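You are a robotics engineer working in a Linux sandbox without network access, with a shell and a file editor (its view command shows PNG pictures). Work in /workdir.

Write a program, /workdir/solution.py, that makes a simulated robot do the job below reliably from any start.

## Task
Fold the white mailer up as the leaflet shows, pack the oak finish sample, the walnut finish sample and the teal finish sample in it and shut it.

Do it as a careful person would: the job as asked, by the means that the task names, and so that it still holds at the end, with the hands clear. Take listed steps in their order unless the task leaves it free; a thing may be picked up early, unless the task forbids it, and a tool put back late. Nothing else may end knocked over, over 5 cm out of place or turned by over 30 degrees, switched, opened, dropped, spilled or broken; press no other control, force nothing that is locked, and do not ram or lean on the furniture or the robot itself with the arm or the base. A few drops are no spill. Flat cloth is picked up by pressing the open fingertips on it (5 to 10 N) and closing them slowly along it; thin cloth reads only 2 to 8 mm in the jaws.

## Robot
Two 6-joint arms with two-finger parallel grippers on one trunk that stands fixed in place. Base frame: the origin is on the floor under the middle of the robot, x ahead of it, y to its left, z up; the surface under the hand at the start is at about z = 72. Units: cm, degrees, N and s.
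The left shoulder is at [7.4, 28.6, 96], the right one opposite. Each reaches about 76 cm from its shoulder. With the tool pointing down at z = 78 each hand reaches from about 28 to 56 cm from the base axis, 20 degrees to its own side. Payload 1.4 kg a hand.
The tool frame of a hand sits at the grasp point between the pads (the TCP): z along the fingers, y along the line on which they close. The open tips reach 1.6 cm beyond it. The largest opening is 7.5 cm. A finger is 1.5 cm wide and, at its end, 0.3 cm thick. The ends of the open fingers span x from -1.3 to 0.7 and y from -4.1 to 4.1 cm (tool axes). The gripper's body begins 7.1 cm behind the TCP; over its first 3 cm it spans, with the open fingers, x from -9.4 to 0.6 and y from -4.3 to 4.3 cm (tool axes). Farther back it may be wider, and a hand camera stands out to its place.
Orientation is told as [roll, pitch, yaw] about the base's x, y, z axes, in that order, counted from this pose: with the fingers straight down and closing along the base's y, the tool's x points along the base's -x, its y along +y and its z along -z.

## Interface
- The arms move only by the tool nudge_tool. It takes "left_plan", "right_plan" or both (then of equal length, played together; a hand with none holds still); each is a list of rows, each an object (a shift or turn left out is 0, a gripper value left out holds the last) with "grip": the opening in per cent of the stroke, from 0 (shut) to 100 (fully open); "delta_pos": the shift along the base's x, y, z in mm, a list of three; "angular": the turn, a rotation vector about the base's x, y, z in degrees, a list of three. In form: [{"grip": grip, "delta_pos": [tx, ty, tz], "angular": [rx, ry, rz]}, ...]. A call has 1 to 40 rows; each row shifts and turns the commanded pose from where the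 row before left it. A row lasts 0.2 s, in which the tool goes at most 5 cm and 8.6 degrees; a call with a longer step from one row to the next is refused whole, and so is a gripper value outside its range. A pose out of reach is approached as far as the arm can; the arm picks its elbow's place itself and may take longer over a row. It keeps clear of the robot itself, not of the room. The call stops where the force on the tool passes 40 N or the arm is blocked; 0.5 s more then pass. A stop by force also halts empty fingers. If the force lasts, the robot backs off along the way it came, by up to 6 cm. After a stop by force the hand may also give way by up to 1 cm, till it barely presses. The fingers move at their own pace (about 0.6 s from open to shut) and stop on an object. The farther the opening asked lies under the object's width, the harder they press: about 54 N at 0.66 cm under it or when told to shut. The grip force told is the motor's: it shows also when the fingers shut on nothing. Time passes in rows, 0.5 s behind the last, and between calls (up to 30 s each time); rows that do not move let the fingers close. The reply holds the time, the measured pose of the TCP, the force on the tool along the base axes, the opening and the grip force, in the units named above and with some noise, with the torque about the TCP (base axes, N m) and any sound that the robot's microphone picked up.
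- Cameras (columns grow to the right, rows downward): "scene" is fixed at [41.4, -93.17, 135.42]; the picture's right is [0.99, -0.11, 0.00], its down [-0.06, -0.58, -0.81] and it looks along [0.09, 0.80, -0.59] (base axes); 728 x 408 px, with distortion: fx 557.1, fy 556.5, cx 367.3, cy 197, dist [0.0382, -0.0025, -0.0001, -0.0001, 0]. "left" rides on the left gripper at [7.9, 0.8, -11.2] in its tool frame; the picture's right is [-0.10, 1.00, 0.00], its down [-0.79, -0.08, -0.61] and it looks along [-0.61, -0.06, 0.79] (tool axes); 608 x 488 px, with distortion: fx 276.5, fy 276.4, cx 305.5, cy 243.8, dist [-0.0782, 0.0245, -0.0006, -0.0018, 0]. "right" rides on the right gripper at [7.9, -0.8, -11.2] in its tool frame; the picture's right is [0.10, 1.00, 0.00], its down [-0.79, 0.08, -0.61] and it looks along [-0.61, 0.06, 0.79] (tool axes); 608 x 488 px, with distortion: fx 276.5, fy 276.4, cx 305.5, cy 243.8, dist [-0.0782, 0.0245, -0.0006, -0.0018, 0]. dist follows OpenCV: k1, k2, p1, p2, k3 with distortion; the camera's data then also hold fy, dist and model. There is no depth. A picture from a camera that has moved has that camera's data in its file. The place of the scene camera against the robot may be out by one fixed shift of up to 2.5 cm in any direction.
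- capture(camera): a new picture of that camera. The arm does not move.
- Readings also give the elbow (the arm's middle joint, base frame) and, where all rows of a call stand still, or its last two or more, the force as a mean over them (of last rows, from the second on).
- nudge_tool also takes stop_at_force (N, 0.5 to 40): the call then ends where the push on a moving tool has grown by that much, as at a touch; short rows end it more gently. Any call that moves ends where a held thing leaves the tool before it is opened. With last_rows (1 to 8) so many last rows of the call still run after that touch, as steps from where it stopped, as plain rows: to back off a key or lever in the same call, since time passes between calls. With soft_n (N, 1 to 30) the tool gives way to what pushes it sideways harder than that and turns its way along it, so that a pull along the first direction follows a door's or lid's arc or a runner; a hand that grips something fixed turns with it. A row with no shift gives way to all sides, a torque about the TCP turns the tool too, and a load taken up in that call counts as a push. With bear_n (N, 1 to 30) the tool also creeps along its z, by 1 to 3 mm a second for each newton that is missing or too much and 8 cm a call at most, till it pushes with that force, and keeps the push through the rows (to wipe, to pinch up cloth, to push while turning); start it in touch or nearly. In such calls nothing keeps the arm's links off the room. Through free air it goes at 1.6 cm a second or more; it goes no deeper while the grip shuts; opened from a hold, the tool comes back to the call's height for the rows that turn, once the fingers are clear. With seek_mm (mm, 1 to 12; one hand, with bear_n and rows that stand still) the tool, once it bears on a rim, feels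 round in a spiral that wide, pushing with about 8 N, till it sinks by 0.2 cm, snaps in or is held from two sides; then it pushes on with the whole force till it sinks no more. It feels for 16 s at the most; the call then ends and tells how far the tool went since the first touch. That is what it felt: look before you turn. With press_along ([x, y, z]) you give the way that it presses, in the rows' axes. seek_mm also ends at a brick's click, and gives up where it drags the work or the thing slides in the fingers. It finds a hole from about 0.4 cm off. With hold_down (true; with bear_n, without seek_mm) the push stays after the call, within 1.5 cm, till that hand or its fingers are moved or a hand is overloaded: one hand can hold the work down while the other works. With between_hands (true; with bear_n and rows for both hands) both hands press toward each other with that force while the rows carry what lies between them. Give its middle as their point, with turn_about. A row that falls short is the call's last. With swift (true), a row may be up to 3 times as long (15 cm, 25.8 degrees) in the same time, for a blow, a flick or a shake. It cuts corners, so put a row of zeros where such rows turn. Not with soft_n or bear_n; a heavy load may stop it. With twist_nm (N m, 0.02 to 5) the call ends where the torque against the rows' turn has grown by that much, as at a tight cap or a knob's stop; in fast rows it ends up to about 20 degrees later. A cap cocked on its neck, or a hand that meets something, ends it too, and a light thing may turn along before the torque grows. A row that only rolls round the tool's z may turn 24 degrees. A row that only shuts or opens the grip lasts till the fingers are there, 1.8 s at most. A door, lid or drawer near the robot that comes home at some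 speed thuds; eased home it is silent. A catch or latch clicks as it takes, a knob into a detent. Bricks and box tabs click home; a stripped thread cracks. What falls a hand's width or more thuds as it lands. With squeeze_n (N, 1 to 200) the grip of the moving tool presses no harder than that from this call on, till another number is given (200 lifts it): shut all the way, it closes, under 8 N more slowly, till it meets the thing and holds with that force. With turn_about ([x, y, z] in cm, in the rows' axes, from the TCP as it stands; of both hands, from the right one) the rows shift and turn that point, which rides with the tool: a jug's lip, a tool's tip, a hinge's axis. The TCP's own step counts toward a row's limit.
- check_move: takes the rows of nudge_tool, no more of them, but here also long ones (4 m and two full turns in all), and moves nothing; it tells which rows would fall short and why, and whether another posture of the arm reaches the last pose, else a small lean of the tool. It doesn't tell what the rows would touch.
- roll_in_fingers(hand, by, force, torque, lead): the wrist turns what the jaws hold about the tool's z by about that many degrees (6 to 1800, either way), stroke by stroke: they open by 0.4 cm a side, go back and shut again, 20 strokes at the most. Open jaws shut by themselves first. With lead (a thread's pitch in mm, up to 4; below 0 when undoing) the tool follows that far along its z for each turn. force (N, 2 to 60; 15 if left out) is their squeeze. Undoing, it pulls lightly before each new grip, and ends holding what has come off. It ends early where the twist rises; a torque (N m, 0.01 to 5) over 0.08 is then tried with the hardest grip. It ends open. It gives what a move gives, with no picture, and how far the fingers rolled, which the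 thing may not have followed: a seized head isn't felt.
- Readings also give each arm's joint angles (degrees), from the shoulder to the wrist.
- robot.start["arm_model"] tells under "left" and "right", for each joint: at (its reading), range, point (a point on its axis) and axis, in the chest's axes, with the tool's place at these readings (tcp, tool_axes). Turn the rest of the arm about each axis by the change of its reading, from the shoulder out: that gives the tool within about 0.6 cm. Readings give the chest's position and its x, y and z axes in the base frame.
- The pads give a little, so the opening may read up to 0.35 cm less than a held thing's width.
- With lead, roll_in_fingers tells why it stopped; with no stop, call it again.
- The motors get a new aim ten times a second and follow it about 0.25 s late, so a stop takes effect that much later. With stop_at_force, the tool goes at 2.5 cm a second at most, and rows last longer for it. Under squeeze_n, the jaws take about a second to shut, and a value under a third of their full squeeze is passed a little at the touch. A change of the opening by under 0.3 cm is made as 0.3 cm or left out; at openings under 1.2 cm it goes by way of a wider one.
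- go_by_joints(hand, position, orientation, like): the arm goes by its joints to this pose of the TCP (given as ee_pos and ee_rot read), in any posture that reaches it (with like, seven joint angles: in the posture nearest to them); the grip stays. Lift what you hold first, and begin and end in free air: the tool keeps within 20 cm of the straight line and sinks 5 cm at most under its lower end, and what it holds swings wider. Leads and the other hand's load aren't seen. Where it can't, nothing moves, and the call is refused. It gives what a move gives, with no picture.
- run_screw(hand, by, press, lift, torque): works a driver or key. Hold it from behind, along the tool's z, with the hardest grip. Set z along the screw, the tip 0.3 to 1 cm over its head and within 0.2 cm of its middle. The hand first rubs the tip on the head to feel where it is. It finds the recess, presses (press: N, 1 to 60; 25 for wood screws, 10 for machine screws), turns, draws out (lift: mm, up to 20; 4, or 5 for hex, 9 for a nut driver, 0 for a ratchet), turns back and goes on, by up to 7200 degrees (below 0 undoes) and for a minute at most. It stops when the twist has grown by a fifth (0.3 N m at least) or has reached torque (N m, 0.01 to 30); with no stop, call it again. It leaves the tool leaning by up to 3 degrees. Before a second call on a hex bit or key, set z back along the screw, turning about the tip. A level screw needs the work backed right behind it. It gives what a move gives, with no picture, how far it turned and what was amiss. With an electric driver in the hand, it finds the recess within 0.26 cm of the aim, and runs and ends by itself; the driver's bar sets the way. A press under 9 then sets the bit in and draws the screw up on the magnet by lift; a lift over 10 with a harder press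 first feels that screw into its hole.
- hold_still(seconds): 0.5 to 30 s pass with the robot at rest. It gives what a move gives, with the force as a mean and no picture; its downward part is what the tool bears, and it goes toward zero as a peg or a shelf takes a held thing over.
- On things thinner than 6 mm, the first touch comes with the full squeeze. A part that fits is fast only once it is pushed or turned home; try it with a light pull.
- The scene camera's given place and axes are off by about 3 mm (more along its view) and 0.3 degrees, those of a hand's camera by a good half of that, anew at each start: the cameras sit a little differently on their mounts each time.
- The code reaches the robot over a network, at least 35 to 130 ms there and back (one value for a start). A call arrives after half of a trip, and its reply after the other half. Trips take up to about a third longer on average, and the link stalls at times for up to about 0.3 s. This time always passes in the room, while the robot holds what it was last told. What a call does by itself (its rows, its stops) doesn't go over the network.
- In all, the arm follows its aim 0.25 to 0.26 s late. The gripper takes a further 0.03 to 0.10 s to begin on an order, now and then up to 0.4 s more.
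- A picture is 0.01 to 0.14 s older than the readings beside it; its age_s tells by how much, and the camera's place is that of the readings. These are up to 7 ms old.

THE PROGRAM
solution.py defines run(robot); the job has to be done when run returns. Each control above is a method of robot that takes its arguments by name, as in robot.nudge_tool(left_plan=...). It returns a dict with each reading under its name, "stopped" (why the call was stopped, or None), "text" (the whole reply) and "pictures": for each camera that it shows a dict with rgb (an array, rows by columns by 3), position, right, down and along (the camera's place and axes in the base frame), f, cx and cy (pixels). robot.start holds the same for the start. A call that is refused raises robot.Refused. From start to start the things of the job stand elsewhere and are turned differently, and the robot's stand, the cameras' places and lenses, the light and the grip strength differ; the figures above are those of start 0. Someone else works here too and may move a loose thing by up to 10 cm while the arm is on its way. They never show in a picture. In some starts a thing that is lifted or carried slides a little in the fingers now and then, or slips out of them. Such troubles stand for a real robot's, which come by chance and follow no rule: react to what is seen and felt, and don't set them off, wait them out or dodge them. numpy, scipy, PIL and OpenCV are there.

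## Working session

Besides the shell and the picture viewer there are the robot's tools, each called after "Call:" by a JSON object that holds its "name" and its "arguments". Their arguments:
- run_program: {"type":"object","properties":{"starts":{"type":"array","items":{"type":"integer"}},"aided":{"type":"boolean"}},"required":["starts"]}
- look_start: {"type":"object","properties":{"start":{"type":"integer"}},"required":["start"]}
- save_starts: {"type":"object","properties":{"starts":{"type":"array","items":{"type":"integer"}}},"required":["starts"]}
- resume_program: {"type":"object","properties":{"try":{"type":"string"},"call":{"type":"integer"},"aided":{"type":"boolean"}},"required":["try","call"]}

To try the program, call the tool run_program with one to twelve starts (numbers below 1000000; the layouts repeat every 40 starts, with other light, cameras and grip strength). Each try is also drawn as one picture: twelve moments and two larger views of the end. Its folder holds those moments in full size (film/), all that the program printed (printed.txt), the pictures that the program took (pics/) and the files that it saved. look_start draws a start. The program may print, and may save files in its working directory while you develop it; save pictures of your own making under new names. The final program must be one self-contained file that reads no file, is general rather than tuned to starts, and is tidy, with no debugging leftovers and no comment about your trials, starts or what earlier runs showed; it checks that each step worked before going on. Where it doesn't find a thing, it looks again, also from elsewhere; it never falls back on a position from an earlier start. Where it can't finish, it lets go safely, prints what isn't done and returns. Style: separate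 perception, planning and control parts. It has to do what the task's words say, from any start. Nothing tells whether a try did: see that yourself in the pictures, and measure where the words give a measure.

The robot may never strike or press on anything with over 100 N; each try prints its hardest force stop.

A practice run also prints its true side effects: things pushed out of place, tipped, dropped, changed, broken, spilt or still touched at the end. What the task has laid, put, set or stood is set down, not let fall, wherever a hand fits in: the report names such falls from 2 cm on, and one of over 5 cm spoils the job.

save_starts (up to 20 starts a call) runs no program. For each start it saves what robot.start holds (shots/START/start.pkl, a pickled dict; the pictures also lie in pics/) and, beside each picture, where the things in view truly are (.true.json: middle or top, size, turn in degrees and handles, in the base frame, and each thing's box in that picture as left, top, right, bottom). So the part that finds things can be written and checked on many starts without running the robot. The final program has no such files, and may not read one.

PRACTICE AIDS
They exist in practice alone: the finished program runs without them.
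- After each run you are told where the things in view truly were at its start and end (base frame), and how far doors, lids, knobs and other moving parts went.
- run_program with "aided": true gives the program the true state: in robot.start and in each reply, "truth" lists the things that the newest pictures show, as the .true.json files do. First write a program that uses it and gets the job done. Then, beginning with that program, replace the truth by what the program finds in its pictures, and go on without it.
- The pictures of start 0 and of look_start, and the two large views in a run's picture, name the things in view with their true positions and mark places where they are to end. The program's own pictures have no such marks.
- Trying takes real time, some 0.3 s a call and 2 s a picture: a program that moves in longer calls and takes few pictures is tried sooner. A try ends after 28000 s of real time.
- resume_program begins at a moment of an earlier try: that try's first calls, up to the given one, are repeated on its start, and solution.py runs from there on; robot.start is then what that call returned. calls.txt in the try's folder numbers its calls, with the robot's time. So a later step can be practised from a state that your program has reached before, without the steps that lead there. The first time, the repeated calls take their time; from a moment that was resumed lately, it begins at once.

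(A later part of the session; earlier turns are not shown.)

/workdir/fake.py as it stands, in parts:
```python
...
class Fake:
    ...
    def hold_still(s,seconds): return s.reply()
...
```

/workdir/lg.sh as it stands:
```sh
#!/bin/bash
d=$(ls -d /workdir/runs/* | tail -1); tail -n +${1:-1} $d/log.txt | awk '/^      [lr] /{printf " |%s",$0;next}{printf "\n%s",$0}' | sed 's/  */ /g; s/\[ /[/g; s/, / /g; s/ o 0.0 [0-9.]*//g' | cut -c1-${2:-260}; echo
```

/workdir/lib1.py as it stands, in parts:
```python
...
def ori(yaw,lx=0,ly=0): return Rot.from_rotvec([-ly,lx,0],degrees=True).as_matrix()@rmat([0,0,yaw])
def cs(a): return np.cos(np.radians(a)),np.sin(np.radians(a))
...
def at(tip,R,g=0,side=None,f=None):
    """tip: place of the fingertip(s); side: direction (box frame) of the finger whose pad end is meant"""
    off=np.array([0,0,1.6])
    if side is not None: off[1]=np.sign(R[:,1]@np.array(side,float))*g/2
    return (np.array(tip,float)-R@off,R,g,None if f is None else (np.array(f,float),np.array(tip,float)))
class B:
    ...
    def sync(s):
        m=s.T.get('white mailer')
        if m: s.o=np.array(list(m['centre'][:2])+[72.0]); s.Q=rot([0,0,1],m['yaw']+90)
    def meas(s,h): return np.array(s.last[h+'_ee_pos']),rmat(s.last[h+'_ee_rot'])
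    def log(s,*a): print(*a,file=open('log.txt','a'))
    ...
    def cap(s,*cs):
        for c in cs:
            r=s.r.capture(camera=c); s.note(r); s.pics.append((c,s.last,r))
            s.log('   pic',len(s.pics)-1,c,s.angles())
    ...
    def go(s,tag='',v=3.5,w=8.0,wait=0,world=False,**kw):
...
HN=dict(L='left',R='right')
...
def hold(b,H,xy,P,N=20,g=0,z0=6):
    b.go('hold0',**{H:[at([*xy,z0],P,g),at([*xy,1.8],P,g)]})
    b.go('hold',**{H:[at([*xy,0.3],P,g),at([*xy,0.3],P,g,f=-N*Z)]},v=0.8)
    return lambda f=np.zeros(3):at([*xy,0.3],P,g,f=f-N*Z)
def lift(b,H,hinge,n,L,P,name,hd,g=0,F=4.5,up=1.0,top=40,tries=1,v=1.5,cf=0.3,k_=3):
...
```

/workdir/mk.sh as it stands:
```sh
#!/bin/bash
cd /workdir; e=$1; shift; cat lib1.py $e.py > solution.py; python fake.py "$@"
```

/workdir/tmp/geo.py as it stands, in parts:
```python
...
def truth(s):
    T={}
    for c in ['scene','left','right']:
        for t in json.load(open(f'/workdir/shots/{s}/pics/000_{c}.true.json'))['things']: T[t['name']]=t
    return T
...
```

```bash
cd /workdir && cat e5.py; tail -30 e1.py; cat tmp/top.py | head -30
```

```text
def trial(b,name,hinge,n,L,P,g,F,dn,h,v,lab):
    n=np.array(n,float);t=0.25 if g==0 else 0
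    A=lambda r,z,f=None:at(np.array(hinge,float)+n*(r+t)+Z*z,P,g,n,f)
    def st(tip):
        p,R=b.meas('right');q,Q=b.want['right'];off=Q.T@(b.o+b.Q@tip-q);m=b.Q.T@(p+R@off-b.o)-hinge
        return '(r%.2f z%.2f h%.2f)'%(m@n-t-L,m[2],L*cs(b.ang(name)+b.ang('front wall')*.36)[1])
    b.go('down',R=[A(L+1,2.0),A(L+1,-0.5)],v=0.8);o=[st(np.array(hinge)+n*(L+1+t)-0.5*Z)]
    b.go('push',R=A(L,0,-F*n-dn*Z),v=1.0);o.append(st(np.array(hinge)+n*(L+t)))
    b.go('rise',R=A(L,h,-F*n+Z),v=v);o.append(st(np.array(hinge)+n*(L+t)+h*Z))
    b.go('back',R=[A(L,0.8,-F*n/2),A(L+1,1.2),A(L+1,2)])
    b.log('RES',lab,*o,b.ang(name))
def main(b):
    b.go('park',R=at([-14,-16,12],ori(70,0,-15)),L=at([8,5,12],ori(-20,10,10)))
    hd=hold(b,'L',(8.5,2),ori(-30,20,15),22)
    b.cap('scene')
    for ly in (0,-10,10):
        for g,lx in [(7.5,-15),(7.5,-25),(0,0),(0,-7),(0,7),(0,-14),(7.5,-8)]:
            b.sync();P=ori(90,lx,ly)
            b.go('over',R=at([-13.2,-3,3],P,g,[-1,0,0]))
            trial(b,'back wall',np.array([5.65,-3,0]),[-1,0,0],17.78,P,g,5.5,4,2.4,1.5,(g,lx,ly))
def run(robot):
    b=B(robot); rng=np.random.default_rng(1); out=[]
    b.go(left=([35,20,90],rmat([0,0,0]),0),right=([35,-20,90],rmat([0,0,0]),0))
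    def chk(**tg):
        kw={}
        for h,ts in tg.items():
            p,R=b.cmd[h]; rows=[]
            for q,Q in ts:
                rows.append(dict(delta_pos=((np.array(q)-p)*10).tolist(),angular=Rot.from_matrix(Q@R.T).as_rotvec(degrees=True).tolist())); p,R=np.array(q),Q
            kw[h+'_plan']=rows
        return robot.check_move(**kw)['text']
    for i in range(260):
        RL=rmat([rng.uniform(-35,10),rng.uniform(-35,15),0])@rot([0,0,1],rng.uniform(-60,130))
        RR=rmat([rng.uniform(-10,35),rng.uniform(-35,15),0])@rot([0,0,1],rng.uniform(-130,60))
        pl=np.array([rng.uniform(32,46),rng.uniform(-2,4),rng.uniform(76,84)]); pr=np.array([rng.uniform(32,46),8,rng.uniform(76,84)]); p0=pr*[1,0,1]+[0,-24,0]
        t=chk(left=[([38,20,90],RL),(pl,RL),(pl,RL)],right=[([38,-24,90],RR),(p0,RR),(pr,RR)])
        out.append((pl,RL,p0,pr,RR,t))
    o2=[]
    for i in range(60):
        RL=rmat([rng.uniform(-35,35),rng.uniform(-45,15),0])@rot([0,0,1],rng.uniform(-60,100))
        p0=np.array([38,rng.uniform(0,30),rng.uniform(73,84)]);p1=p0*[0,1,1]+[8,0,0]
        o2.append((p0,p1,RL,chk(left=[(p0,RL),(p1,RL)])))
    pickle.dump((out,o2),open('chk.pkl','wb'))
import sys; sys.path.insert(0,'/workdir/tmp')
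from geo import *; from mont import mont
def top(cam,z=72,s=3.0,X=(-20,100),Y=(-55,85)):
    xs=np.arange(X[1],X[0],-1/s);ys=np.arange(Y[1],Y[0],-1/s)
    P=np.stack(np.broadcast_arrays(xs[:,None],ys[None,:],z),-1).astype(float)
    cam={k:(np.array(v) if isinstance(v,list) else v) for k,v in cam.items()}
    uv=project(cam,P).astype(np.float32); d=(P-cam['position'])@cam['along']; uv[d<5]=-9
    return cv2.remap(np.ascontiguousarray(cam['rgb'][:,:,::-1]),uv[...,0],uv[...,1],cv2.INTER_LINEAR)
if __name__=='__main__':
    ims=[];S=range(int(sys.argv[1]),int(sys.argv[2]))
    for s in S:
        st=start(s);T=truth(s);im=top(st['pictures']['scene'])
        for c in ('right','left'):
            o=top(st['pictures'][c]);m=(im.max(2)<55)&(o.max(2)>55);im[m]=o[m]
        f=lambda p:(int((85-p[1])*3),int((100-p[0])*3))
        for p in [(6,30),(6,-30),(40,0)]: cv2.circle(im,f(p),3,(0,0,255),-1)
        ims.append(im)
        m=T['white mailer'];b=T.get('sample board',T.get('walnut finish sample',dict(centre=[0,0],yaw=0)));print(s,m['centre'][:2],m['yaw'],b['centre'][:2],b['yaw'],end=' | ')
    mont(ims,5,'/workdir/tmp/z.png',0.9,list(S))
```

View /workdir/tmp/top0.png

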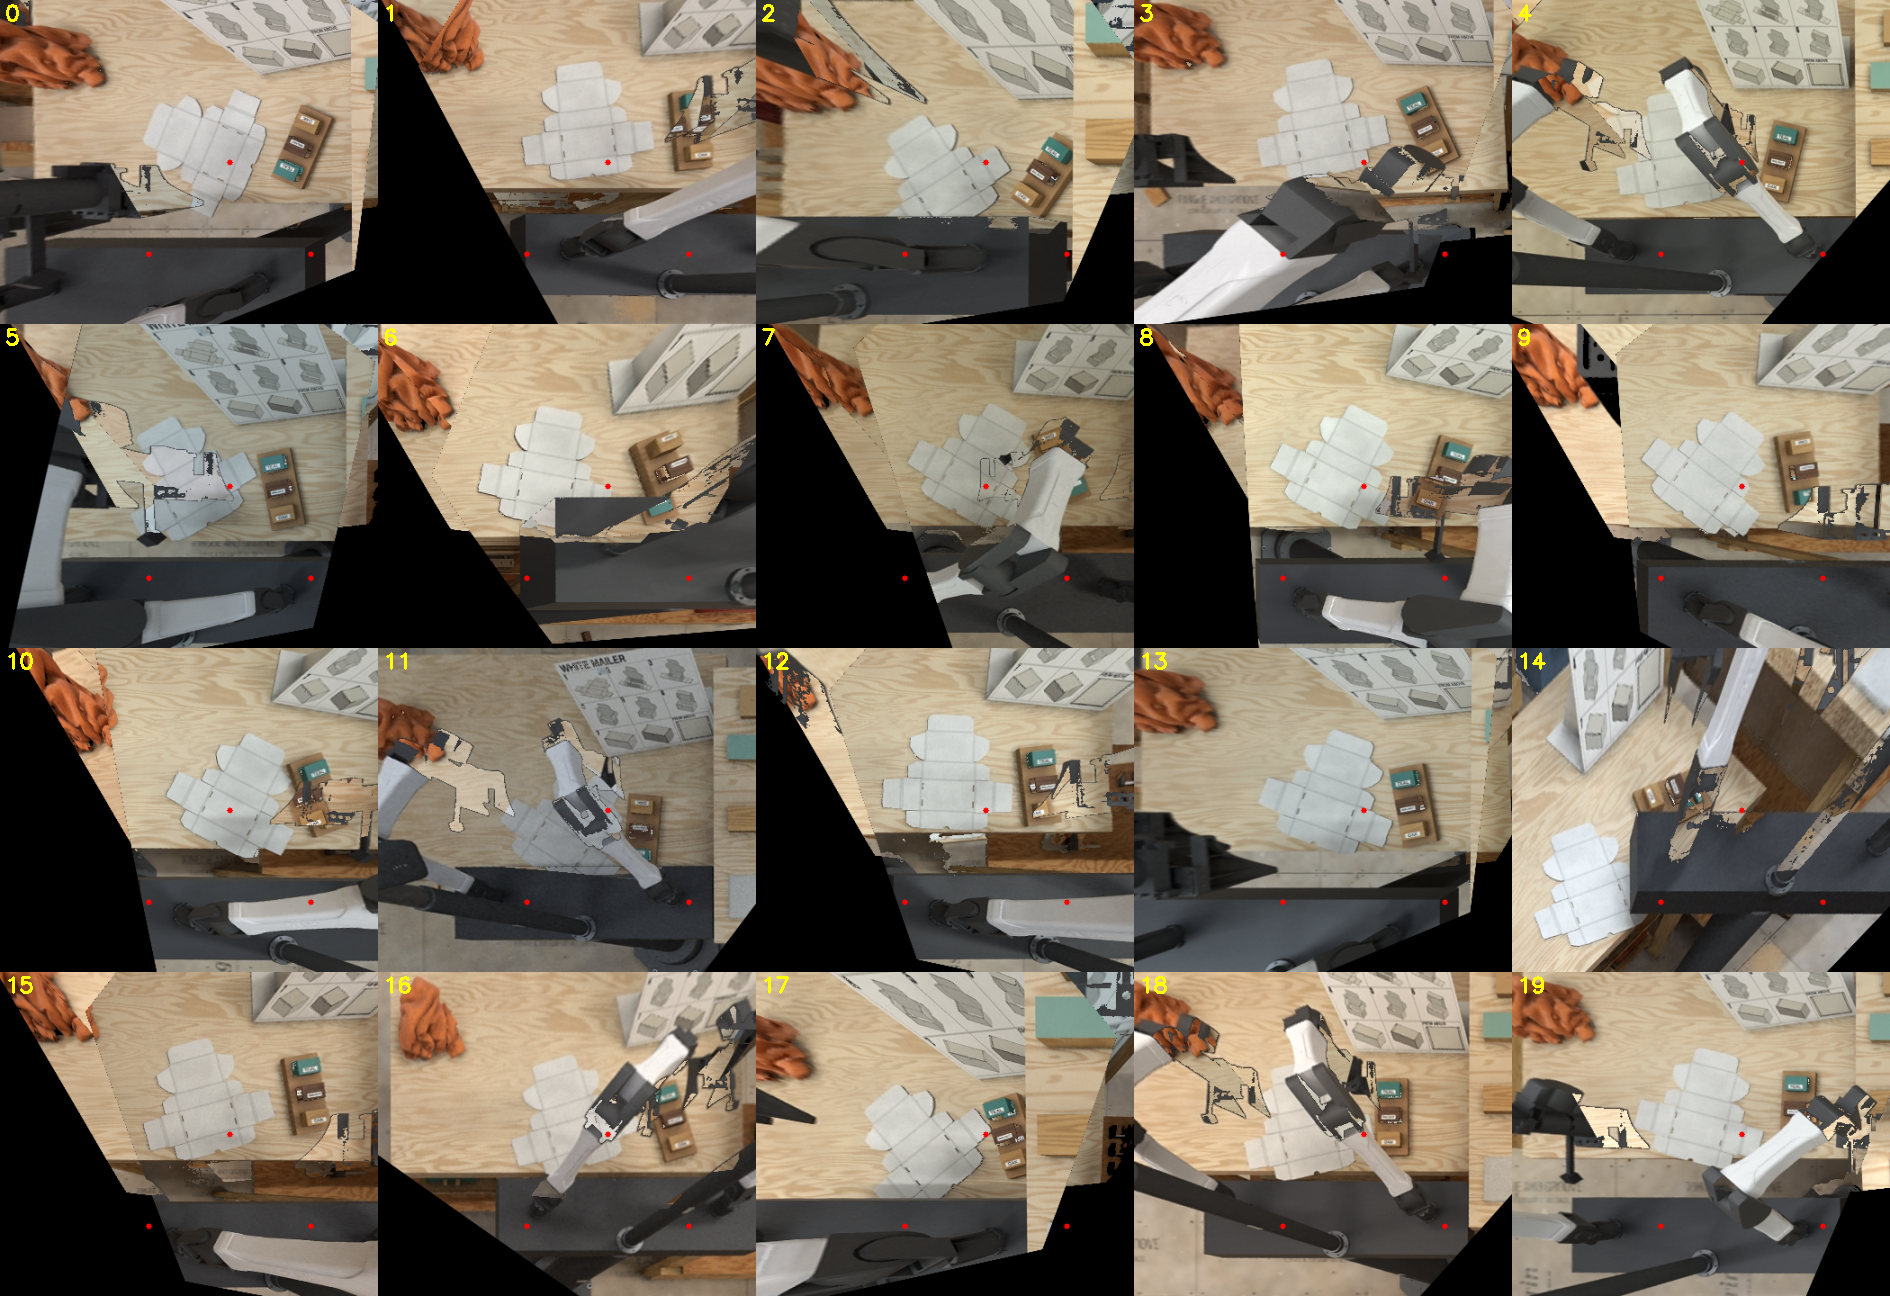

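```bash
cd /workdir && cat > e6.py <<'E'
def main(b):
    b.go('park',R=at([0,-12,12],ori(40,-10,-25)),L=at([0,26,12],ori(0,0,0)))
    HR=ori(40,-10,-28)
    hd=hold(b,'R',(0,-8),HR,18)
    b.cap('scene');b.sync()
    nm=['left outer wall','left wall top','left inner wall']
    if not lift(b,'L',[0,9.83,0],[0,1,0],13.6,ori(0,5,-5),nm,hd,0,4.5,up=1,top=45,tries=2): return
    b.cap('scene')
    P=ori(0,0,40)
    b.go('out',L=[at([0,26,11],ori(0,0,10)),at([0,26,2],P),at([0,22,1.5],P)])
    def arc(a,r,lean): c,s=cs(a);return at([0,9.83+r*c,0.2+r*s],ori(0,0,lean))
    for top in (100,130,150,165,180):
        b.go('sw%d'%top,L=[arc(a,11,np.interp(a,[0,90,180],[40,40,15])) for a in np.arange(20 if top==100 else 50,top+1,5)],v=1.5,wait=1)
        b.cap('scene')
        b.go('rel',L=[arc(a,11,np.interp(a,[0,90,180],[40,40,15])) for a in np.arange(top,44,-10)],wait=1)
    b.cap('scene','left')
E
./mk.sh e6 28
```

```text
time 56
```

Call:
{"name": "run_program", "arguments": {"starts": [28], "aided": true}}

```text
start 28: the program ran to its end; ended at 69 s after 38 calls; force stops 0; side effects: sample mailer is still touched; sample mailer left inner is still touched; picture: runs/023_start28/film.png
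truly, at the start (base frame, cm): white mailer middle [35.7, 16.0, 72.1], turned -92.0 degrees; oak finish sample middle [31.5, -16.7, 74.2], turned -98.0 degrees; white mailer inside top [36.1, 15.9, 72.3], turned -92.0 degrees; walnut finish sample middle [40.4, -17.9, 74.2], turned -98.0 degrees; teal finish sample middle [49.3, -19.1, 74.2], turned -98.0 degrees; white mailer back wall middle [44.6, 15.7, 72.1], turned to -0.0 degrees (shut 90.0, open 0.0); white mailer front wall middle [26.8, 16.2, 72.1], turned to 0.0 degrees (shut 90.0, open 0.0); white mailer right outer wall middle [35.2, 2.9, 72.1], turned to -0.0 degrees (shut 90.0, open 0.0); white mailer right inner wall middle [35.0, -4.2, 72.1], turned to 0.0 degrees (shut 90.0, open 0.0); white mailer right back ear middle [44.0, 3.7, 72.1], turned to 0.0 degrees (shut 90.0, open 0.0); sample board middle [40.4, -17.9, 72.7], turned -98.0 degrees; white mailer right front ear middle [26.5, 4.2, 72.1], turned to -0.0 degrees (shut 90.0, open 0.0); white mailer left outer wall middle [36.1, 29.0, 72.1], turned to -0.0 degrees (shut 90.0, open 0.0); white mailer right wall top middle [35.1, -0.7, 72.1], turned to 0.0 degrees (shut 90.0, open 0.0); white mailer left back ear middle [44.8, 27.7, 72.1], turned to 0.0 degrees (shut 90.0, open 0.0); white mailer left front ear middle [27.3, 28.2, 72.1], turned to -0.0 degrees (shut 90.0, open 0.0)
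truly, at the end (base frame, cm): white mailer middle [35.7, 16.0, 72.1], turned -92.0 degrees; oak finish sample middle [31.5, -16.7, 74.2], turned -98.0 degrees; white mailer inside top [36.1, 16.0, 72.3], turned -92.0 degrees; teal finish sample middle [49.3, -19.1, 74.2], turned -98.0 degrees; white mailer left inner wall middle [36.2, 33.2, 79.3], turned to -1.0 degrees (shut 90.0, open 0.0); white mailer right outer wall middle [35.3, 2.9, 72.2], turned to 0.0 degrees (shut 90.0, open 0.0); white mailer left wall top middle [36.2, 31.2, 76.3], turned to 19.8 degrees (shut 90.0, open 0.0); white mailer right wall top middle [35.2, -0.7, 72.2], turned to -0.0 degrees (shut 90.0, open 0.0); white mailer right back ear middle [44.1, 3.7, 72.2], turned to 0.0 degrees (shut 90.0, open 0.0); white mailer left outer wall middle [36.1, 28.4, 74.1], turned to 36.8 degrees (shut 90.0, open 0.0); white mailer right front ear middle [26.5, 4.3, 72.2], turned to 0.0 degrees (shut 90.0, open 0.0); white mailer right inner wall middle [35.0, -4.2, 72.2], turned to -0.0 degrees (shut 90.0, open 0.0); white mailer back wall middle [44.6, 15.7, 72.1], turned to 0.0 degrees (shut 90.0, open 0.0); white mailer front wall middle [26.8, 16.3, 72.2], turned to 0.0 degrees (shut 90.0, open 0.0); white mailer left back ear middle [44.8, 27.7, 72.2], turned to 0.0 degrees (shut 90.0, open 0.0); white mailer left front ear middle [27.3, 28.2, 72.2], turned to 0.0 degrees (shut 90.0, open 0.0)
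truly, parts that move: white mailer back wall turns from 90 (shut) to 0 (open) degrees: -0 at the start, -0 to -0 on the way, 0 at the end; white mailer front wall turns from 90 (shut) to 0 (open) degrees: 0 at the start, 0 to 0 on the way, 0 at the end; white mailer right outer wall turns from 90 (shut) to 0 (open) degrees: -0 at the start, -0 to -0 on the way, 0 at the end; white mailer right inner wall turns from 90 (shut) to 0 (open) degrees: 0 at the start, 0 to 0 on the way, -0 at the end; white mailer right back ear turns from 90 (shut) to 0 (open) degrees: 0 at the start, 0 to 0 on the way, 0 at the end; white mailer right front ear turns from 90 (shut) to 0 (open) degrees: -0 at the start, -0 to -0 on the way, 0 at the end; white mailer left outer wall turns from 90 (shut) to 0 (open) degrees: -0 at the start, -0 to 141.1 on the way, 36.8 at the end; white mailer right wall top turns from 90 (shut) to 0 (open) degrees: 0 at the start, 0 to 0 on the way, -0 at the end
```

```bash
cd /workdir && ./lg.sh 1 220
```

```text
park t 2.4 M[0. 0. 0.1] -92 t0 | l [-0.2 26. 12. ] e [-0.2 -0. 0. ] F [0.3 0.0 0.3] | r [-0.2 -12.1 12.1] e [-0.2 -0.1 0.1] F [1.3 1.4 -0.4]
hold0 t 4.1 M[0. 0. 0.1] -92 t0 | r [0.2 -8. 2.1] e [0.2 -0. 0.3] F [0.2 -1.0 0.1]
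hold t 7.7 M[0. 0. 0.1] -92 t0 | r [0. -8.3 0.6] e [0. -0.3 0.3] F [-1.9 -1.1 18.7]
 pic 0 scene M[0. 0. 0.1] -92 t0 
over t 9.1 M[0. 0. 0.1] -92 t0 | l [-0. 24.7 1.4] e [-0. -0. 0.1] F [0.1 0.4 -0.4]
down t 10.3 M[0. 0. 0.1] -92 t0 | l [0. 24.7 0.1] e [0. 0. 0.6] F [-0.2 -0.5 4.4]
push t 11.6 M[0. 0. 0.1] -92 t0 | l [0.2 23.6 0.1] e [0.2 -0.1 0.1] F [-0.6 3.2 5.7] | r [-0. -8.1 0.6] e [-0. -0.1 0.3] F [-1.9 -2.6 19.8]
rise t 13.0 M[0. 0. 0.1] -92 t0 liw=6 low=7 lwt=7 | l [0.2 22.8 3.2] e [0.2 -0.4 -0.3] F [0.1 4.7 -0.9]
rise t 14.2 M[0. 0. 0.1] -92 t0 | l [-0.5 19.9 6.1] e [-0.5 -2. -0.7] F [-0.2 1.1 -0.4]
rise t 15.4 M[0. 0. 0.1] -92 t0 | l [-0.2 17.8 8.9] e [-0.2 -1.9 -0.7] F [0.5 0.6 -0.1]
ease t 16.5 M[0. 0. 0.1] -92 t0 | l [-0.1 20.2 9.8] e [-0.1 0.5 0.2] F [-0.3 0.6 -0.5] | r [-0. -8.2 0.6] e [-0. -0.2 0.3] F [-1.2 -1.1 20.4]
RES 0 ['left outer wall' 'left wall top' 'left inner wall'] [0.4 -0.2 -0.1]
back t 17.5 M[0. 0. 0.1] -92 t0 | l [0.1 25.1 5.1] e [0.1 0.2 0.1] F [-0.4 -1.2 0.7]
over t 18.5 M[0. 0. 0.1] -92 t0 | l [0.1 24.9 1.4] e [0.1 0.2 0.1] F [-0.1 0.6 0.8]
down t 19.6 M[0. 0. 0.1] -92 t0 | l [0.2 24.9 0.1] e [0.2 0.3 0.6] F [-0.7 -0.2 5.4]
push t 21.0 M[0. 0. 0.1] -92 t0 | l [0.4 23.9 0.1] e [0.4 0.2 0.1] F [1.0 5.4 2.8] | r [0. -8.1 0.6] e [0. -0.1 0.3] F [-1.2 -2.2 21.4]
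rise t 22.4 M[0. 0. 0.1] -92 t0 liw=6 low=7 lwt=6 | l [0.2 22.8 3.2] e [0.2 -0.4 -0.3] F [1.2 3.5 0.3]
rise t 23.6 M[0. 0. 0.1] -92 t0 liw=14 low=14 lwt=15 | l [0.2 21.4 6.3] e [0.2 -0.5 -0.5] F [0.9 4.5 0.9]
rise t 24.8 M[0. 0. 0.1] -92 t0 liw=14 low=24 lwt=26 | l [0.2 19. 9.1] e [0.2 -0.7 -0.5] F [0.8 3.2 0.9]
ease t 25.9 M[0. 0. 0.1] -92 t0 liw=-1 low=5 lwt=6 | l [0. 20.4 10. ] e [0. 0.7 0.3] F [0.6 0.5 -0.7] | r [-0. -8.3 0.6] e [-0. -0.3 0.3] F [-1.6 -1.5 20.3]
RES 1 ['left outer wall' 'left wall top' 'left inner wall'] [4.6 6.4 -1.0]
 pic 1 scene M[0. 0. 0.1] -92 t0 liw=-1 low=5 lwt=6
out t 28.3 M[0. 0. 0.1] -92 t0 liw=-1 low=5 lwt=7 | l [-0.1 22.4 1.2] e [-0.1 0.4 -0.3] F [1.1 1.1 -0.9]
sw100 t 33.0 M[0. 0. 0.1] -92 t0 liw=6 low=90 lwt=16 | l [0.2 8.1 10.9] e [0.2 0.2 -0.1] F [2.2 1.3 -0.7]
 pic 2 scene M[0. 0. 0.1] -92 t0 liw=6 low=90 lwt=16
rel t 35.1 M[0. 0. 0.1] -92 t0 liw=2 low=46 lwt=10 | l [0.1 16.9 8.7] e [0.1 0. 0.1] F [-0.2 0.6 -0.2]
sw130 t 39.2 M[0. 0. 0.1] -92 t0 liw=3 low=122 lwt=13 | l [0.2 2.9 8.8] e [0.2 0.1 0.2] F [0.3 0.7 0.7]
 pic 3 scene M[0. 0. 0.1] -92 t0 liw=3 low=122 lwt=13
rel t 41.9 M[0. 0. 0.1] -92 t0 liw=1 low=60 lwt=10 | l [0.1 16.7 8.7] e [0.1 -0.2 0. ] F [-0.5 -1.7 0.4]
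sw150 t 46.9 M[0. 0. 0.1] -92 t0 liw=5 low=139 lwt=16 | l [0.2 0.5 5.9] e [0.2 0.2 0.2] F [-0.1 0.6 0.4]
 pic 4 scene M[0. 0. 0.1] -92 t0 liw=5 low=139 lwt=16
rel t 49.9 M[0. 0. 0.1] -92 t0 liw=2 low=71 lwt=10 | l [0.1 16.7 8.8] e [0.1 -0.2 0.1] F [0.0 -0.8 -0.1]
sw165 t 55.5 M[0. 0. 0.1] -92 t0 liw=13 low=141 lwt=34 | l [0.2 -0.7 3.5] e [0.2 0.1 0.5] F [-0.7 0.5 1.6]
 pic 5 scene M[0. 0. 0.1] -92 t0 liw=13 low=141 lwt=34
rel t 59.0 M[0. 0. 0.1] -92 t0 liw=2 low=78 lwt=15 | l [0.2 17.5 8. ] e [0.2 -0.1 0.1] F [-0.7 -0.6 -0.2]
sw180 t 65.1 M[0. 0. 0.1] -92 t0 liw=12 low=140 lwt=58 | l [0.2 -1.5 0.6] e [0.2 -0.3 0.4] F [0.0 0.4 1.0]
 pic 6 scene M[0. 0. 0.1] -92 t0 liw=12 low=140 lwt=58
rel t 68.8 M[0. 0. 0.1] -92 t0 liw=-1 low=37 lwt=20 | l [-0. 16.7 8.8] e [-0. -0.2 0.1] F [-0.8 -0.5 0.5]
 pic 7 scene M[0. 0. 0.1] -92 t0 liw=-1 low=37 lwt=20
 pic 8 left M[0. 0. 0.1] -92 t0 liw=-1 low=37 lwt=20
```

```bash
cd /workdir && cut -c1-90 runs/023_start28/calls.txt | sed -n 22,40p; cat > e6b.py <<'E'
def main(b):
    def arc(a,r,lean,F=0): c,s=cs(a);return at([0,9.83+r*c,0.2+r*s],ori(0,0,lean),f=[0,-F*s,F*c])
    def ln(a): return np.interp(a,[0,60,140],[45,45,-10])
    b.go('pre',L=arc(50,5.5,45))
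    for F,T in ((0,1),(3,1),(3,15),(8,1),(15,1),(15,10),(0,1)):
        b.go('sw',L=[arc(a,5.5,ln(a)) for a in np.arange(50,136,10)]+[arc(136,5.5,-10,F)],v=1.5,wait=1)
        if T>1: b.r.hold_still(seconds=T)
        b.go('rel',L=[arc(a,5.5,ln(a)) for a in np.arange(130,44,-10)],wait=1)
        b.log('RES',F,T)
    for k in range(3): b.r.hold_still(seconds=10); b.cap('scene')
E
./mk.sh e6b 28
```

```text
22 33.0 s nudge_tool
23 33.1 s capture
24 35.1 s nudge_tool
25 39.2 s nudge_tool
26 39.3 s capture
27 41.9 s nudge_tool
28 46.9 s nudge_tool
29 46.9 s capture
30 49.9 s nudge_tool
31 55.5 s nudge_tool
32 55.6 s capture
33 59.0 s nudge_tool
34 65.1 s nudge_tool
35 65.2 s capture
36 68.8 s nudge_tool
37 68.8 s capture
38 68.9 s capture
time 40
```

Call:
{"name": "resume_program", "arguments": {"try": "023_start28", "call": 30, "aided": true}}

```text
start 28: the program ran to its end; ended at 150 s after 23 calls; force stops 0; side effects: sample mailer is still touched; picture: runs/024_start28/film.png
truly, at the start (base frame, cm): white mailer middle [35.7, 16.0, 72.1], turned -92.0 degrees; oak finish sample middle [31.5, -16.7, 74.2], turned -98.0 degrees; white mailer inside top [36.1, 15.9, 72.3], turned -92.0 degrees; walnut finish sample middle [40.4, -17.9, 74.2], turned -98.0 degrees; teal finish sample middle [49.3, -19.1, 74.2], turned -98.0 degrees; white mailer back wall middle [44.6, 15.7, 72.1], turned to -0.0 degrees (shut 90.0, open 0.0); white mailer front wall middle [26.8, 16.2, 72.1], turned to 0.0 degrees (shut 90.0, open 0.0); white mailer right outer wall middle [35.2, 2.9, 72.1], turned to -0.0 degrees (shut 90.0, open 0.0); white mailer right inner wall middle [35.0, -4.2, 72.1], turned to 0.0 degrees (shut 90.0, open 0.0); white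 mailer right back ear middle [44.0, 3.7, 72.1], turned to 0.0 degrees (shut 90.0, open 0.0); sample board middle [40.4, -17.9, 72.7], turned -98.0 degrees; white mailer right front ear middle [26.5, 4.2, 72.1], turned to -0.0 degrees (shut 90.0, open 0.0); white mailer left outer wall middle [36.1, 29.0, 72.1], turned to -0.0 degrees (shut 90.0, open 0.0); white mailer right wall top middle [35.1, -0.7, 72.1], turned to 0.0 degrees (shut 90.0, open 0.0); white mailer left back ear middle [44.8, 27.7, 72.1], turned to 0.0 degrees (shut 90.0, open 0.0); white mailer left front ear middle [27.3, 28.2, 72.1], turned to -0.0 degrees (shut 90.0, open 0.0)
truly, at the end (base frame, cm): white mailer middle [35.7, 16.0, 72.1], turned -92.0 degrees; oak finish sample middle [31.5, -16.7, 74.2], turned -98.0 degrees; white mailer inside top [36.1, 15.9, 72.3], turned -92.0 degrees; walnut finish sample middle [40.4, -17.9, 74.2], turned -98.0 degrees; teal finish sample middle [49.3, -19.1, 74.2], turned -98.0 degrees; white mailer right outer wall middle [35.3, 2.9, 72.2], turned to 0.0 degrees (shut 90.0, open 0.0); white mailer left wall top middle [36.0, 26.4, 79.0], turned to 9.5 degrees (shut 90.0, open 0.0); white mailer left outer wall middle [36.0, 26.1, 75.4], turned to 84.4 degrees (shut 90.0, open 0.0); white mailer left inner wall middle [36.0, 26.1, 82.5], turned to 1.2 degrees (shut 90.0, open 0.0); white mailer right wall top middle [35.2, -0.7, 72.2], turned to -0.0 degrees (shut 90.0, open 0.0); white mailer right back ear middle [44.1, 3.7, 72.2], turned to 0.0 degrees (shut 90.0, open 0.0); white mailer right front ear middle [26.6, 4.2, 72.2], turned to 0.0 degrees (shut 90.0, open 0.0); white mailer left back ear middle [44.8, 27.7, 72.2], turned to 0.0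 degrees (shut 90.0, open 0.0); white mailer left front ear middle [27.3, 28.2, 72.2], turned to 0.0 degrees (shut 90.0, open 0.0); white mailer right inner wall middle [35.1, -4.2, 72.2], turned to -0.0 degrees (shut 90.0, open 0.0); white mailer back wall middle [44.6, 15.7, 72.1], turned to 0.0 degrees (shut 90.0, open 0.0)
truly, parts that move: white mailer back wall turns from 90 (shut) to 0 (open) degrees: -0 at the start, -0 to -0 on the way, 0 at the end; white mailer front wall turns from 90 (shut) to 0 (open) degrees: 0 at the start, 0 to 0 on the way, 0 at the end; white mailer right outer wall turns from 90 (shut) to 0 (open) degrees: -0 at the start, -0 to -0 on the way, 0 at the end; white mailer right inner wall turns from 90 (shut) to 0 (open) degrees: 0 at the start, 0 to 0 on the way, -0 at the end; white mailer right back ear turns from 90 (shut) to 0 (open) degrees: 0 at the start, 0 to 0 on the way, 0 at the end; white mailer right front ear turns from 90 (shut) to 0 (open) degrees: -0 at the start, -0 to -0 on the way, 0 at the end; white mailer left outer wall turns from 90 (shut) to 0 (open) degrees: -0 at the start, -0 to 142 on the way, 84.4 at the end; white mailer right wall top turns from 90 (shut) to 0 (open) degrees: 0 at the start, 0 to 0 on the way, -0 at the end
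```

```bash
cd /workdir && ./lg.sh 1 220
```

```text
pre t 50.9 M[0. 0. 0.1] -92 t0 liw=2 low=71 lwt=10 | l [-0.1 13.7 4.4] e [-0.1 0.3 -0.1] F [-0.6 -0.5 1.0]
sw t 53.7 M[0. 0. 0.1] -92 t0 liw=1 low=137 lwt=10 | l [0. 6.5 4. ] e [0. 0.6 -0. ] F [-0.7 0.3 1.0]
rel t 56.3 M[0. 0. 0.1] -92 t0 liw=1 low=74 lwt=10 | l [-0.1 13.7 4.3] e [-0.1 0.3 -0.1] F [-0.7 -0.3 0.1]
RES 0 1
sw t 59.3 M[0. 0. 0.1] -92 t0 liw=1 low=139 lwt=10 | l [0. 5.9 4. ] e [0. 0.1 -0. ] F [0.3 1.8 2.8]
rel t 61.9 M[0. 0. 0.1] -92 t0 liw=1 low=77 lwt=10 | l [-0.2 13.5 4.3] e [-0.2 0.2 -0.1] F [0.2 -0.9 -0.3]
RES 3 1
sw t 64.9 M[0. 0. 0.1] -92 t0 liw=1 low=139 lwt=10 | l [0. 5.9 4. ] e [0. 0.1 -0.1] F [0.0 3.0 1.6]
rel t 83.0 M[0. 0. 0.1] -92 t0 liw=1 low=83 lwt=10 | l [-0.2 13.7 4.3] e [-0.2 0.3 -0.1] F [-1.3 -0.5 -0.5]
RES 3 15
sw t 86.3 M[0. 0. 0.1] -92 t0 liw=1 low=141 lwt=10 | l [-0.1 5.7 3.8] e [-0.1 -0.1 -0.2] F [0.1 5.7 3.5]
rel t 89.0 M[0. 0. 0.1] -92 t0 liw=1 low=83 lwt=10 | l [-0.1 13.5 4.3] e [-0.1 0.1 -0.1] F [-1.4 -0.6 0.1]
RES 8 1
sw t 92.6 M[0. 0. 0.1] -92 t0 liw=1 low=142 lwt=10 | l [0. 5.3 3.9] e [0. -0.5 -0.2] F [0.2 11.2 10.6]
rel t 95.4 M[0. 0. 0.1] -92 t0 liw=1 low=84 lwt=10 | l [-0. 13.5 4.5] e [-0. 0.2 0.1] F [-0.9 0.3 0.1]
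RES 15 1
sw t 99.0 M[0. 0. 0.1] -92 t0 liw=1 low=142 lwt=10 | l [-0. 5.4 3.8] e [-0. -0.5 -0.2] F [0.3 10.6 10.3]
rel t 112.3 M[0. 0. 0.1] -92 t0 liw=1 low=84 lwt=10 | l [-0. 13.5 4.3] e [-0. 0.1 -0.1] F [0.0 0.9 -0.1]
RES 15 10
sw t 115.1 M[0. 0. 0.1] -92 t0 liw=1 low=137 lwt=10 | l [0. 6.3 4.1] e [0. 0.5 0. ] F [-0.2 0.4 1.4]
rel t 117.7 M[0. 0. 0.1] -92 t0 liw=1 low=84 lwt=10 | l [0. 13.6 4.4] e [0. 0.2 -0. ] F [-0.4 -1.2 0.9]
RES 0 1
 pic 0 scene M[0. 0. 0.1] -92 t0 liw=1 low=84 lwt=10
 pic 1 scene M[0. 0. 0.1] -92 t0 liw=1 low=84 lwt=10
 pic 2 scene M[0. 0. 0.1] -92 t0 liw=1 low=84 lwt=10
```

```bash
cd /workdir
python - <<'E'
import sys; sys.path.insert(0,'tmp')
from geo import *
for s in range(40):
    T=truth(s);m=T['white mailer'];b=T.get('sample board',T.get('walnut finish sample'))
    a=np.radians(b['yaw']) if b else 0
    print(s,m['centre'][:2],int(m['yaw']+90),b and (b['centre'][:2],int(b['yaw']),round(b['centre'][1]+abs(6*np.sin(a))+abs(14*np.cos(a)))),end=' | ')
E
```

```text
0 [43.8, 0.4] 67 ([45.9, -29.3], 66, -18) | 1 [46.6, 10.1] 7 ([50.8, -25.8], -85, -19) | 2 [28.4, 10.1] 33 ([34.5, -27.4], -124, -15) | 3 [46.6, 13.2] 11 ([51.2, -24.9], -65, -14) | 4 [37.1, 21.6] 9 ([40.2, -15.3], -104, -6) | 5 [37.1, 11.4] 29 ([39.1, -20.7], -78, -12) | 6 [37.0, 25.1] -11 ([40.5, -15.3], 111, -5) | 7 [41.3, 7.2] -29 ([47.3, -25.7], 111, -15) | 8 [40.8, 13.3] -27 ([43.4, -26.3], -108, -16) | 9 [40.6, 16.3] -37 ([46.0, -18.5], 99, -10) | 10 [38.2, 2.1] -27 ([44.9, -28.5], -69, -18) | 11 [28.0, 16.7] -33 ([31.9, -13.8], 85, -7) | 12 [43.7, 15.6] -2 ([46.9, -16.5], -83, -9) | 13 [39.5, 10.1] -19 ([42.2, -21.9], -79, -13) | 14 [3.3, 52.1] 20 ([41.9, 24.6], -159, 40) | 15 [45.0, 8.2] 15 ([54.0, -26.0], -80, -18) | 16 [39.1, 12.3] 17 ([43.8, -22.2], -74, -13) | 17 [29.3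, 15.9] 39 ([37.6, -14.4], -73, -5) | 18 [36.2, 19.4] 13 ([44.9, -11.0], -89, -5) | 19 [41.2, 15.0] -14 ([47.9, -21.9], -93, -15) | 20 [48.8, 29.8] 11 ([54.2, -14.5], 33, 1) | 21 [40.7, 5.3] 23 ([45.8, -25.0], -94, -18) | 22 [32.0, 4.9] -8 ([44.4, -31.0], -105, -22) | 23 [42.4, 12.7] -19 ([49.1, -27.1], 61, -15) | 24 [36.7, 14.6] 30 ([39.5, -19.1], -98, -11) | 25 [37.8, 5.6] -13 ([47.7, -31.3], -70, -21) | 26 [52.4, 28.7] 71 ([49.2, -10.7], 21, 5) | 27 [32.4, 12.9] 37 ([34.2, -22.2], -56, -9) | 28 [35.7, 16.0] -2 ([40.4, -17.9], -98, -10) | 29 [45.4, 24.8] -42 ([53.5, -17.2], 75, -8) | 30 [47.2, 10.6] 31 ([47.4, -21.8], -92, -15) | 31 [34.5, 16.9] 3 ([41.8, -18.3], -76, -9) | 32 [31.3, 19.0] 22 ([36.7, -13.1], -83, -5) | 33 [37.1, 26.6] 2 ([42.9, -15.9], 85, -9) | 34 [43.2, 14.1] -9 ([53.2, -15.9], 89, -10) | 35 [41.7, 18.6] -30 ([44.0, -12.2], -87, -5) | 36 [41.2, 7.9] 14 ([54.1, -26.1], 111, -15) | 37 [30.8, 7.1] 0 ([41.1, -28.9], -86, -22) | 38 [45.9, 23.3] -20 ([50.1, -14.9], -27, 0) | 39 [31.6, 15.9] -23 ([42.8, -20.9], -109, -11) | 
```

```bash
cd /workdir && cat >> lib1.py <<'E'
def pol(hinge,n,a,r,off=0):
    """point at radius r on a flap (flat direction n) turned up by a, off toward its outer face"""
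    c,s=cs(a);n=np.array(n,float);return np.array(hinge,float)+0.15*Z+r*(n*c+Z*s)+off*(n*s-Z*c)
def tipe(b,H):
    p,R=b.meas(HN[H]);q,Q=b.want[HN[H]];return b.Q.T@(p+1.6*R[:,2]-q-1.6*Q[:,2])
def flick(b,H,hinge,n,L,P,hd,top,F=5.5,g=0,v=2.5,tries=3,step=5):
    n=np.array(n,float);t=0.25 if g==0 else 0;O='R' if H=='L' else 'L'
    A=lambda r,z,f=None:at(np.array(hinge,float)+n*(r+t)+Z*z,P,g,n,f)
    def arc(a,F,up): c,s=cs(a);return A(L*c,L*s,-F*(n*c+Z*s)+up*(Z*c-n*s))
    for k in range(tries):
        b.go('over',**{H:[A(L+1.2,3.5),A(L+1.2,1.3)]})
        b.go('down',**{H:A(L+1.2,-0.5)},v=0.7)
        b.go('push',**{H:A(L,0,-F*n-4*Z),O:hd(0.3*F*n)},v=1.0)
        b.go('rise',**{H:[arc(a,F,1) for a in np.arange(step,top+1,step)]},v=v)
        c,s=cs(top);e=tipe(b,H)@(n*c+Z*s)
        b.go('ease',**{H:arc(top,-3,1),O:hd()},v=1.5)
        b.log('RES',k,round(e,2))
        if b.fake or e>-1.2: return True
        b.go('back',**{H:A(L+1.3,5)})
E
cat > e7.py <<'E'
def main(b):
    X=np.array([1.,0,0]);y=-1
    b.go('park',R=at([-16,-4,12],ori(90,-10,0)),L=at([11,3,12],ori(90,3,0)))
    HL=ori(90,3,0)
    hd=hold(b,'L',(10.5,1),HL,20)
    b.cap('scene');b.sync()
    if not flick(b,'R',[5.65,y,0],-X,17.78,ori(90,2,3),hd,28,step=7): return
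    b.cap('scene')
    HB=[5.65,y,0];HF=[-5.65,y,0]
    P=lambda l:ori(90,-l,0)
    b.go('out',R=[at([-14.5,y,9],P(10)),at([-15,y,3],P(40)),at([-13.5,y,1.0],P(42)),at([-10.7,y,1.0],P(42))],v=2.5)
    up=lambda a:at(pol(HB,-X,a,np.interp(a,[5,30,80],[16.3,16,13.5]),0.4),P(np.interp(a,[5,60],[42,55])))
    b.go('up',R=[up(a) for a in np.arange(10,96,7)],v=2.5)
    b.cap('scene');b.r.hold_still(seconds=5)
    b.go('dn',R=[up(a) for a in np.arange(88,20,-7)]+[at([-9.3,y,1.8],P(45))],v=3)
    b.cap('scene')
    H2=ori(60,12,15)
    b.go('rel',L=[at([10.5,1,0.3],HL),at([9,2,4],HL),at([3.5,4,7],H2)],v=2)
    b.go('rock',L=[at(pol([5.65,4,0],-X,a,4.3,-0.15),H2) for a in (50,35,20,8)],v=1.2)
    b.go('hold',L=[at([1.5,4,0.3],H2),at([1.5,4,0.3],H2,f=-24*Z)],v=0.8)
    b.cap('scene');b.sync()
    fw=lambda a,f=None:at(pol(HF,-X,a,np.interp(a,[30,140],[4.3,4.0]),0.4),P(np.interp(a,[30,140],[45,55])),f=f)
    b.go('fw',R=[fw(a) for a in np.arange(40,141,10)]+[fw(140,[2,0,-6])],v=1.5)
    b.cap('scene')
    S=ori(0,0,55)
    b.go('rel',L=[at([1.5,4,0.3],H2),at([2,6,6],H2)],R=[fw(140,[2,0,-6]),fw(140,[2,0,-14])],v=2)
    b.go('side',L=[at([2,20,12],ori(20,0,35)),at([12,21,11],S),at([12,7.5,1.8],S)])
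    b.cap('scene')
    bw=lambda a,f=None:at(pol([5.65,7.5,0],X,a,4.8,0.8),S,f=f)
    b.go('bw',L=[bw(a) for a in np.arange(50,121,10)],v=1.5)
    b.cap('scene')
    b.go('bw',L=[bw(130),bw(140),bw(140,[-2,0,-5])],v=1.5)
    b.cap('scene');b.r.hold_still(seconds=12)
    b.go('rel',L=[bw(a) for a in np.arange(140,69,-10)]+[at([10,20,13],S)],v=2.5)
    b.go('rel',R=[fw(a) for a in np.arange(140,69,-10)]+[at([-13,y,9],P(40))],v=2.5)
    b.cap('scene','left','right')
E
./mk.sh e7 21
```

```text
!! park ik4.3 arms 0.0 cam m5 plat 7.8 rail low 19.4 root l[ 17  44  72  66  88 118] lim0 r[ 59  17 115  40  96 -54] lim18
!! hold0 ik5.1 arms 11.6 elbow m5 plat 28.7 rail low 9.5 root l[ 19  55  76  51  88 118] lim0
!! hold ik5.1 arms 11.4 elbow m5 plat 28.7 rail low 8.0 root l[ 19  57  77  49  88 118] lim0
!! push ik5.1 arms 10.3 rail m5 plat 7.0 rail low 7.3 root l[ 19  57  77  49  88 118] lim0 r[ 57  49  93  41  91 -56] lim47
!! ease ik5.1 arms 6.0 fore m5 plat 10.0 rail low 8.0 root l[ 19  57  77  49  88 118] lim0 r[ 56  43  83  57  91 -57] lim31
!! out ik0.0 arms 8.2 elbow m5 plat 0.6 motor low 4.6 rail r[ 67  40 133 -25 118 -54] lim36
!! dn ik0.0 arms 2.7 rail f1 plat 1.9 motor low 4.9 rail r[ 66  40 133 -29 119 -56] lim41
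!! rel ik5.2 arms 13.7 f1 f2 plat 24.0 rail low 8.0 root l[14 40 98 43 71 97] lim0
time 45
```

```bash
cd /workdir && sed -i 's/L=at(\[11,3,12\],ori(90,3,0))/L=at([11,3,12],ori(-90,3,5))/; s/HL=ori(90,3,0)/HL=ori(-90,3,5)/; s/P=lambda l:ori(90,-l,0)/P=lambda l:ori(90,-l*0.95,-l*0.35)/; s/H2=ori(60,12,15)/H2=ori(-70,12,20)/' e7.py && ./mk.sh e7 21
```

```text
!! out ik0.0 arms 2.7 elbow m5 plat 1.2 rail low 4.5 rail r[ 61  36 142 -39 102 -57] lim26
!! up ik0.0 arms 1.1 rail f1 plat 3.8 rail low 5.9 rail r[ 47  32 114 -22  93 -67] lim32
time 45
```

```bash
cd /workdir && sed -i 's/at(\[-15,y,3\],P(40)),at(\[-13.5,y,1.0\],P(42))/at([-13.7,y,3],P(30)),at([-12.8,y,1.0],P(38))/; s/HL=ori(-90,3,5)/HL=ori(-90,5,8)/; s/10\.5,1/11,1/g; s/np.arange(10,96,7)/np.arange(8,93,7)/' e7.py && ./mk.sh e7 21
```

```text
time 45
```

Call:
{"name": "run_program", "arguments": {"starts": [21], "aided": true}}

```text
start 21: the program ran to its end; ended at 71 s after 35 calls; force stops 1, the hardest at 40 N; side effects: none; picture: runs/025_start21/film.png
truly, at the start (base frame, cm): white mailer middle [40.7, 5.3, 72.1], turned -67.0 degrees; oak finish sample middle [36.9, -24.5, 74.2], turned -94.0 degrees; white mailer inside top [41.0, 5.5, 72.3], turned -67.0 degrees; walnut finish sample middle [45.8, -25.0, 74.2], turned -94.0 degrees; teal finish sample middle [54.8, -25.6, 74.2], turned -94.0 degrees; white mailer front wall middle [32.5, 1.8, 72.1], turned to 0.0 degrees (shut 90.0, open 0.0); white mailer left front ear middle [27.9, 12.9, 72.1], turned to -0.0 degrees (shut 90.0, open 0.0); sample board middle [45.8, -25.0, 72.7], turned -94.0 degrees; white mailer right front ear middle [37.3, -9.2, 72.1], turned to -0.0 degrees (shut 90.0, open 0.0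); white mailer left outer wall middle [35.5, 17.3, 72.1], turned to -0.0 degrees (shut 90.0, open 0.0); white mailer right inner wall middle [48.6, -13.3, 72.1], turned to 0.0 degrees (shut 90.0, open 0.0); white mailer left wall top middle [34.1, 20.6, 72.1], turned to 0.0 degrees (shut 90.0, open 0.0); white mailer right wall top middle [47.2, -10.0, 72.1], turned to 0.0 degrees (shut 90.0, open 0.0); white mailer right outer wall middle [45.8, -6.7, 72.1], turned to -0.0 degrees (shut 90.0, open 0.0); white mailer left inner wall middle [32.7, 23.9, 72.1], turned to 0.0 degrees (shut 90.0, open 0.0); white mailer back wall middle [48.9, 8.8, 72.1], turned to -0.0 degrees (shut 90.0, open 0.0)
truly, at the end (base frame, cm): white mailer middle [42.3, 6.0, 72.1], turned -66.0 degrees; white mailer inside top [42.6, 6.2, 72.3], turned -66.0 degrees; walnut finish sample middle [45.8, -25.0, 74.2], turned -94.0 degrees; teal finish sample middle [54.8, -25.6, 74.2], turned -94.0 degrees; white mailer front wall middle [34.2, 2.4, 72.2], turned to 0.0 degrees (shut 90.0, open 0.0); white mailer right front ear middle [39.2, -8.5, 72.2], turned to 0.0 degrees (shut 90.0, open 0.0); white mailer left inner wall middle [33.9, 24.5, 72.1], turned to 0.0 degrees (shut 90.0, open 0.0); white mailer left back ear middle [45.3, 20.6, 72.2], turned to 0.0 degrees (shut 90.0, open 0.0); white mailer left wall top middle [35.4, 21.2, 72.2], turned to -0.0 degrees (shut 90.0, open 0.0); white mailer left front ear middle [29.3, 13.4, 72.2], turned to 0.0 degrees (shut 90.0, open 0.0); white mailer left outer wall middle [36.9, 18.0, 72.2], turned to 0.0 degrees (shut 90.0, open 0.0); white mailer left lid wing middle [53.8, 23.4, 72.2], turned to 0.1 degrees (shut 90.0, open 0.0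); white mailer right outer wall middle [47.7, -5.9, 72.1], turned to -0.0 degrees (shut 90.0, open 0.0); white mailer right wall top middle [49.1, -9.2, 72.2], turned to 0.0 degrees (shut 90.0, open 0.0); white mailer right inner wall middle [50.6, -12.4, 72.2], turned to 0.0 degrees (shut 90.0, open 0.0); white mailer back wall middle [50.4, 9.7, 72.1], turned to -0.0 degrees (shut 90.0, open 0.0)
truly, parts that move: white mailer front wall turns from 90 (shut) to 0 (open) degrees: 0 at the start, 0 to 4.2 on the way, 0 at the end; white mailer left front ear turns from 90 (shut) to 0 (open) degrees: -0 at the start, -0 to -0 on the way, 0 at the end; white mailer right front ear turns from 90 (shut) to 0 (open) degrees: -0 at the start, -0 to -0 on the way, 0 at the end; white mailer left outer wall turns from 90 (shut) to 0 (open) degrees: -0 at the start, -0 to -0 on the way, 0 at the end; white mailer right inner wall turns from 90 (shut) to 0 (open) degrees: 0 at the start, 0 to 0 on the way, 0 at the end; white mailer left wall top turns from 90 (shut) to 0 (open) degrees: 0 at the start, 0 to 0 on the way, -0 at the end; white mailer right wall top turns from 90 (shut) to 0 (open) degrees: 0 at the start, 0 to 0 on the way, 0 at the end; white mailer right outer wall turns from 90 (shut) to 0 (open) degrees: -0 at the start, -0 to -0 on the way, -0 at the end
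```

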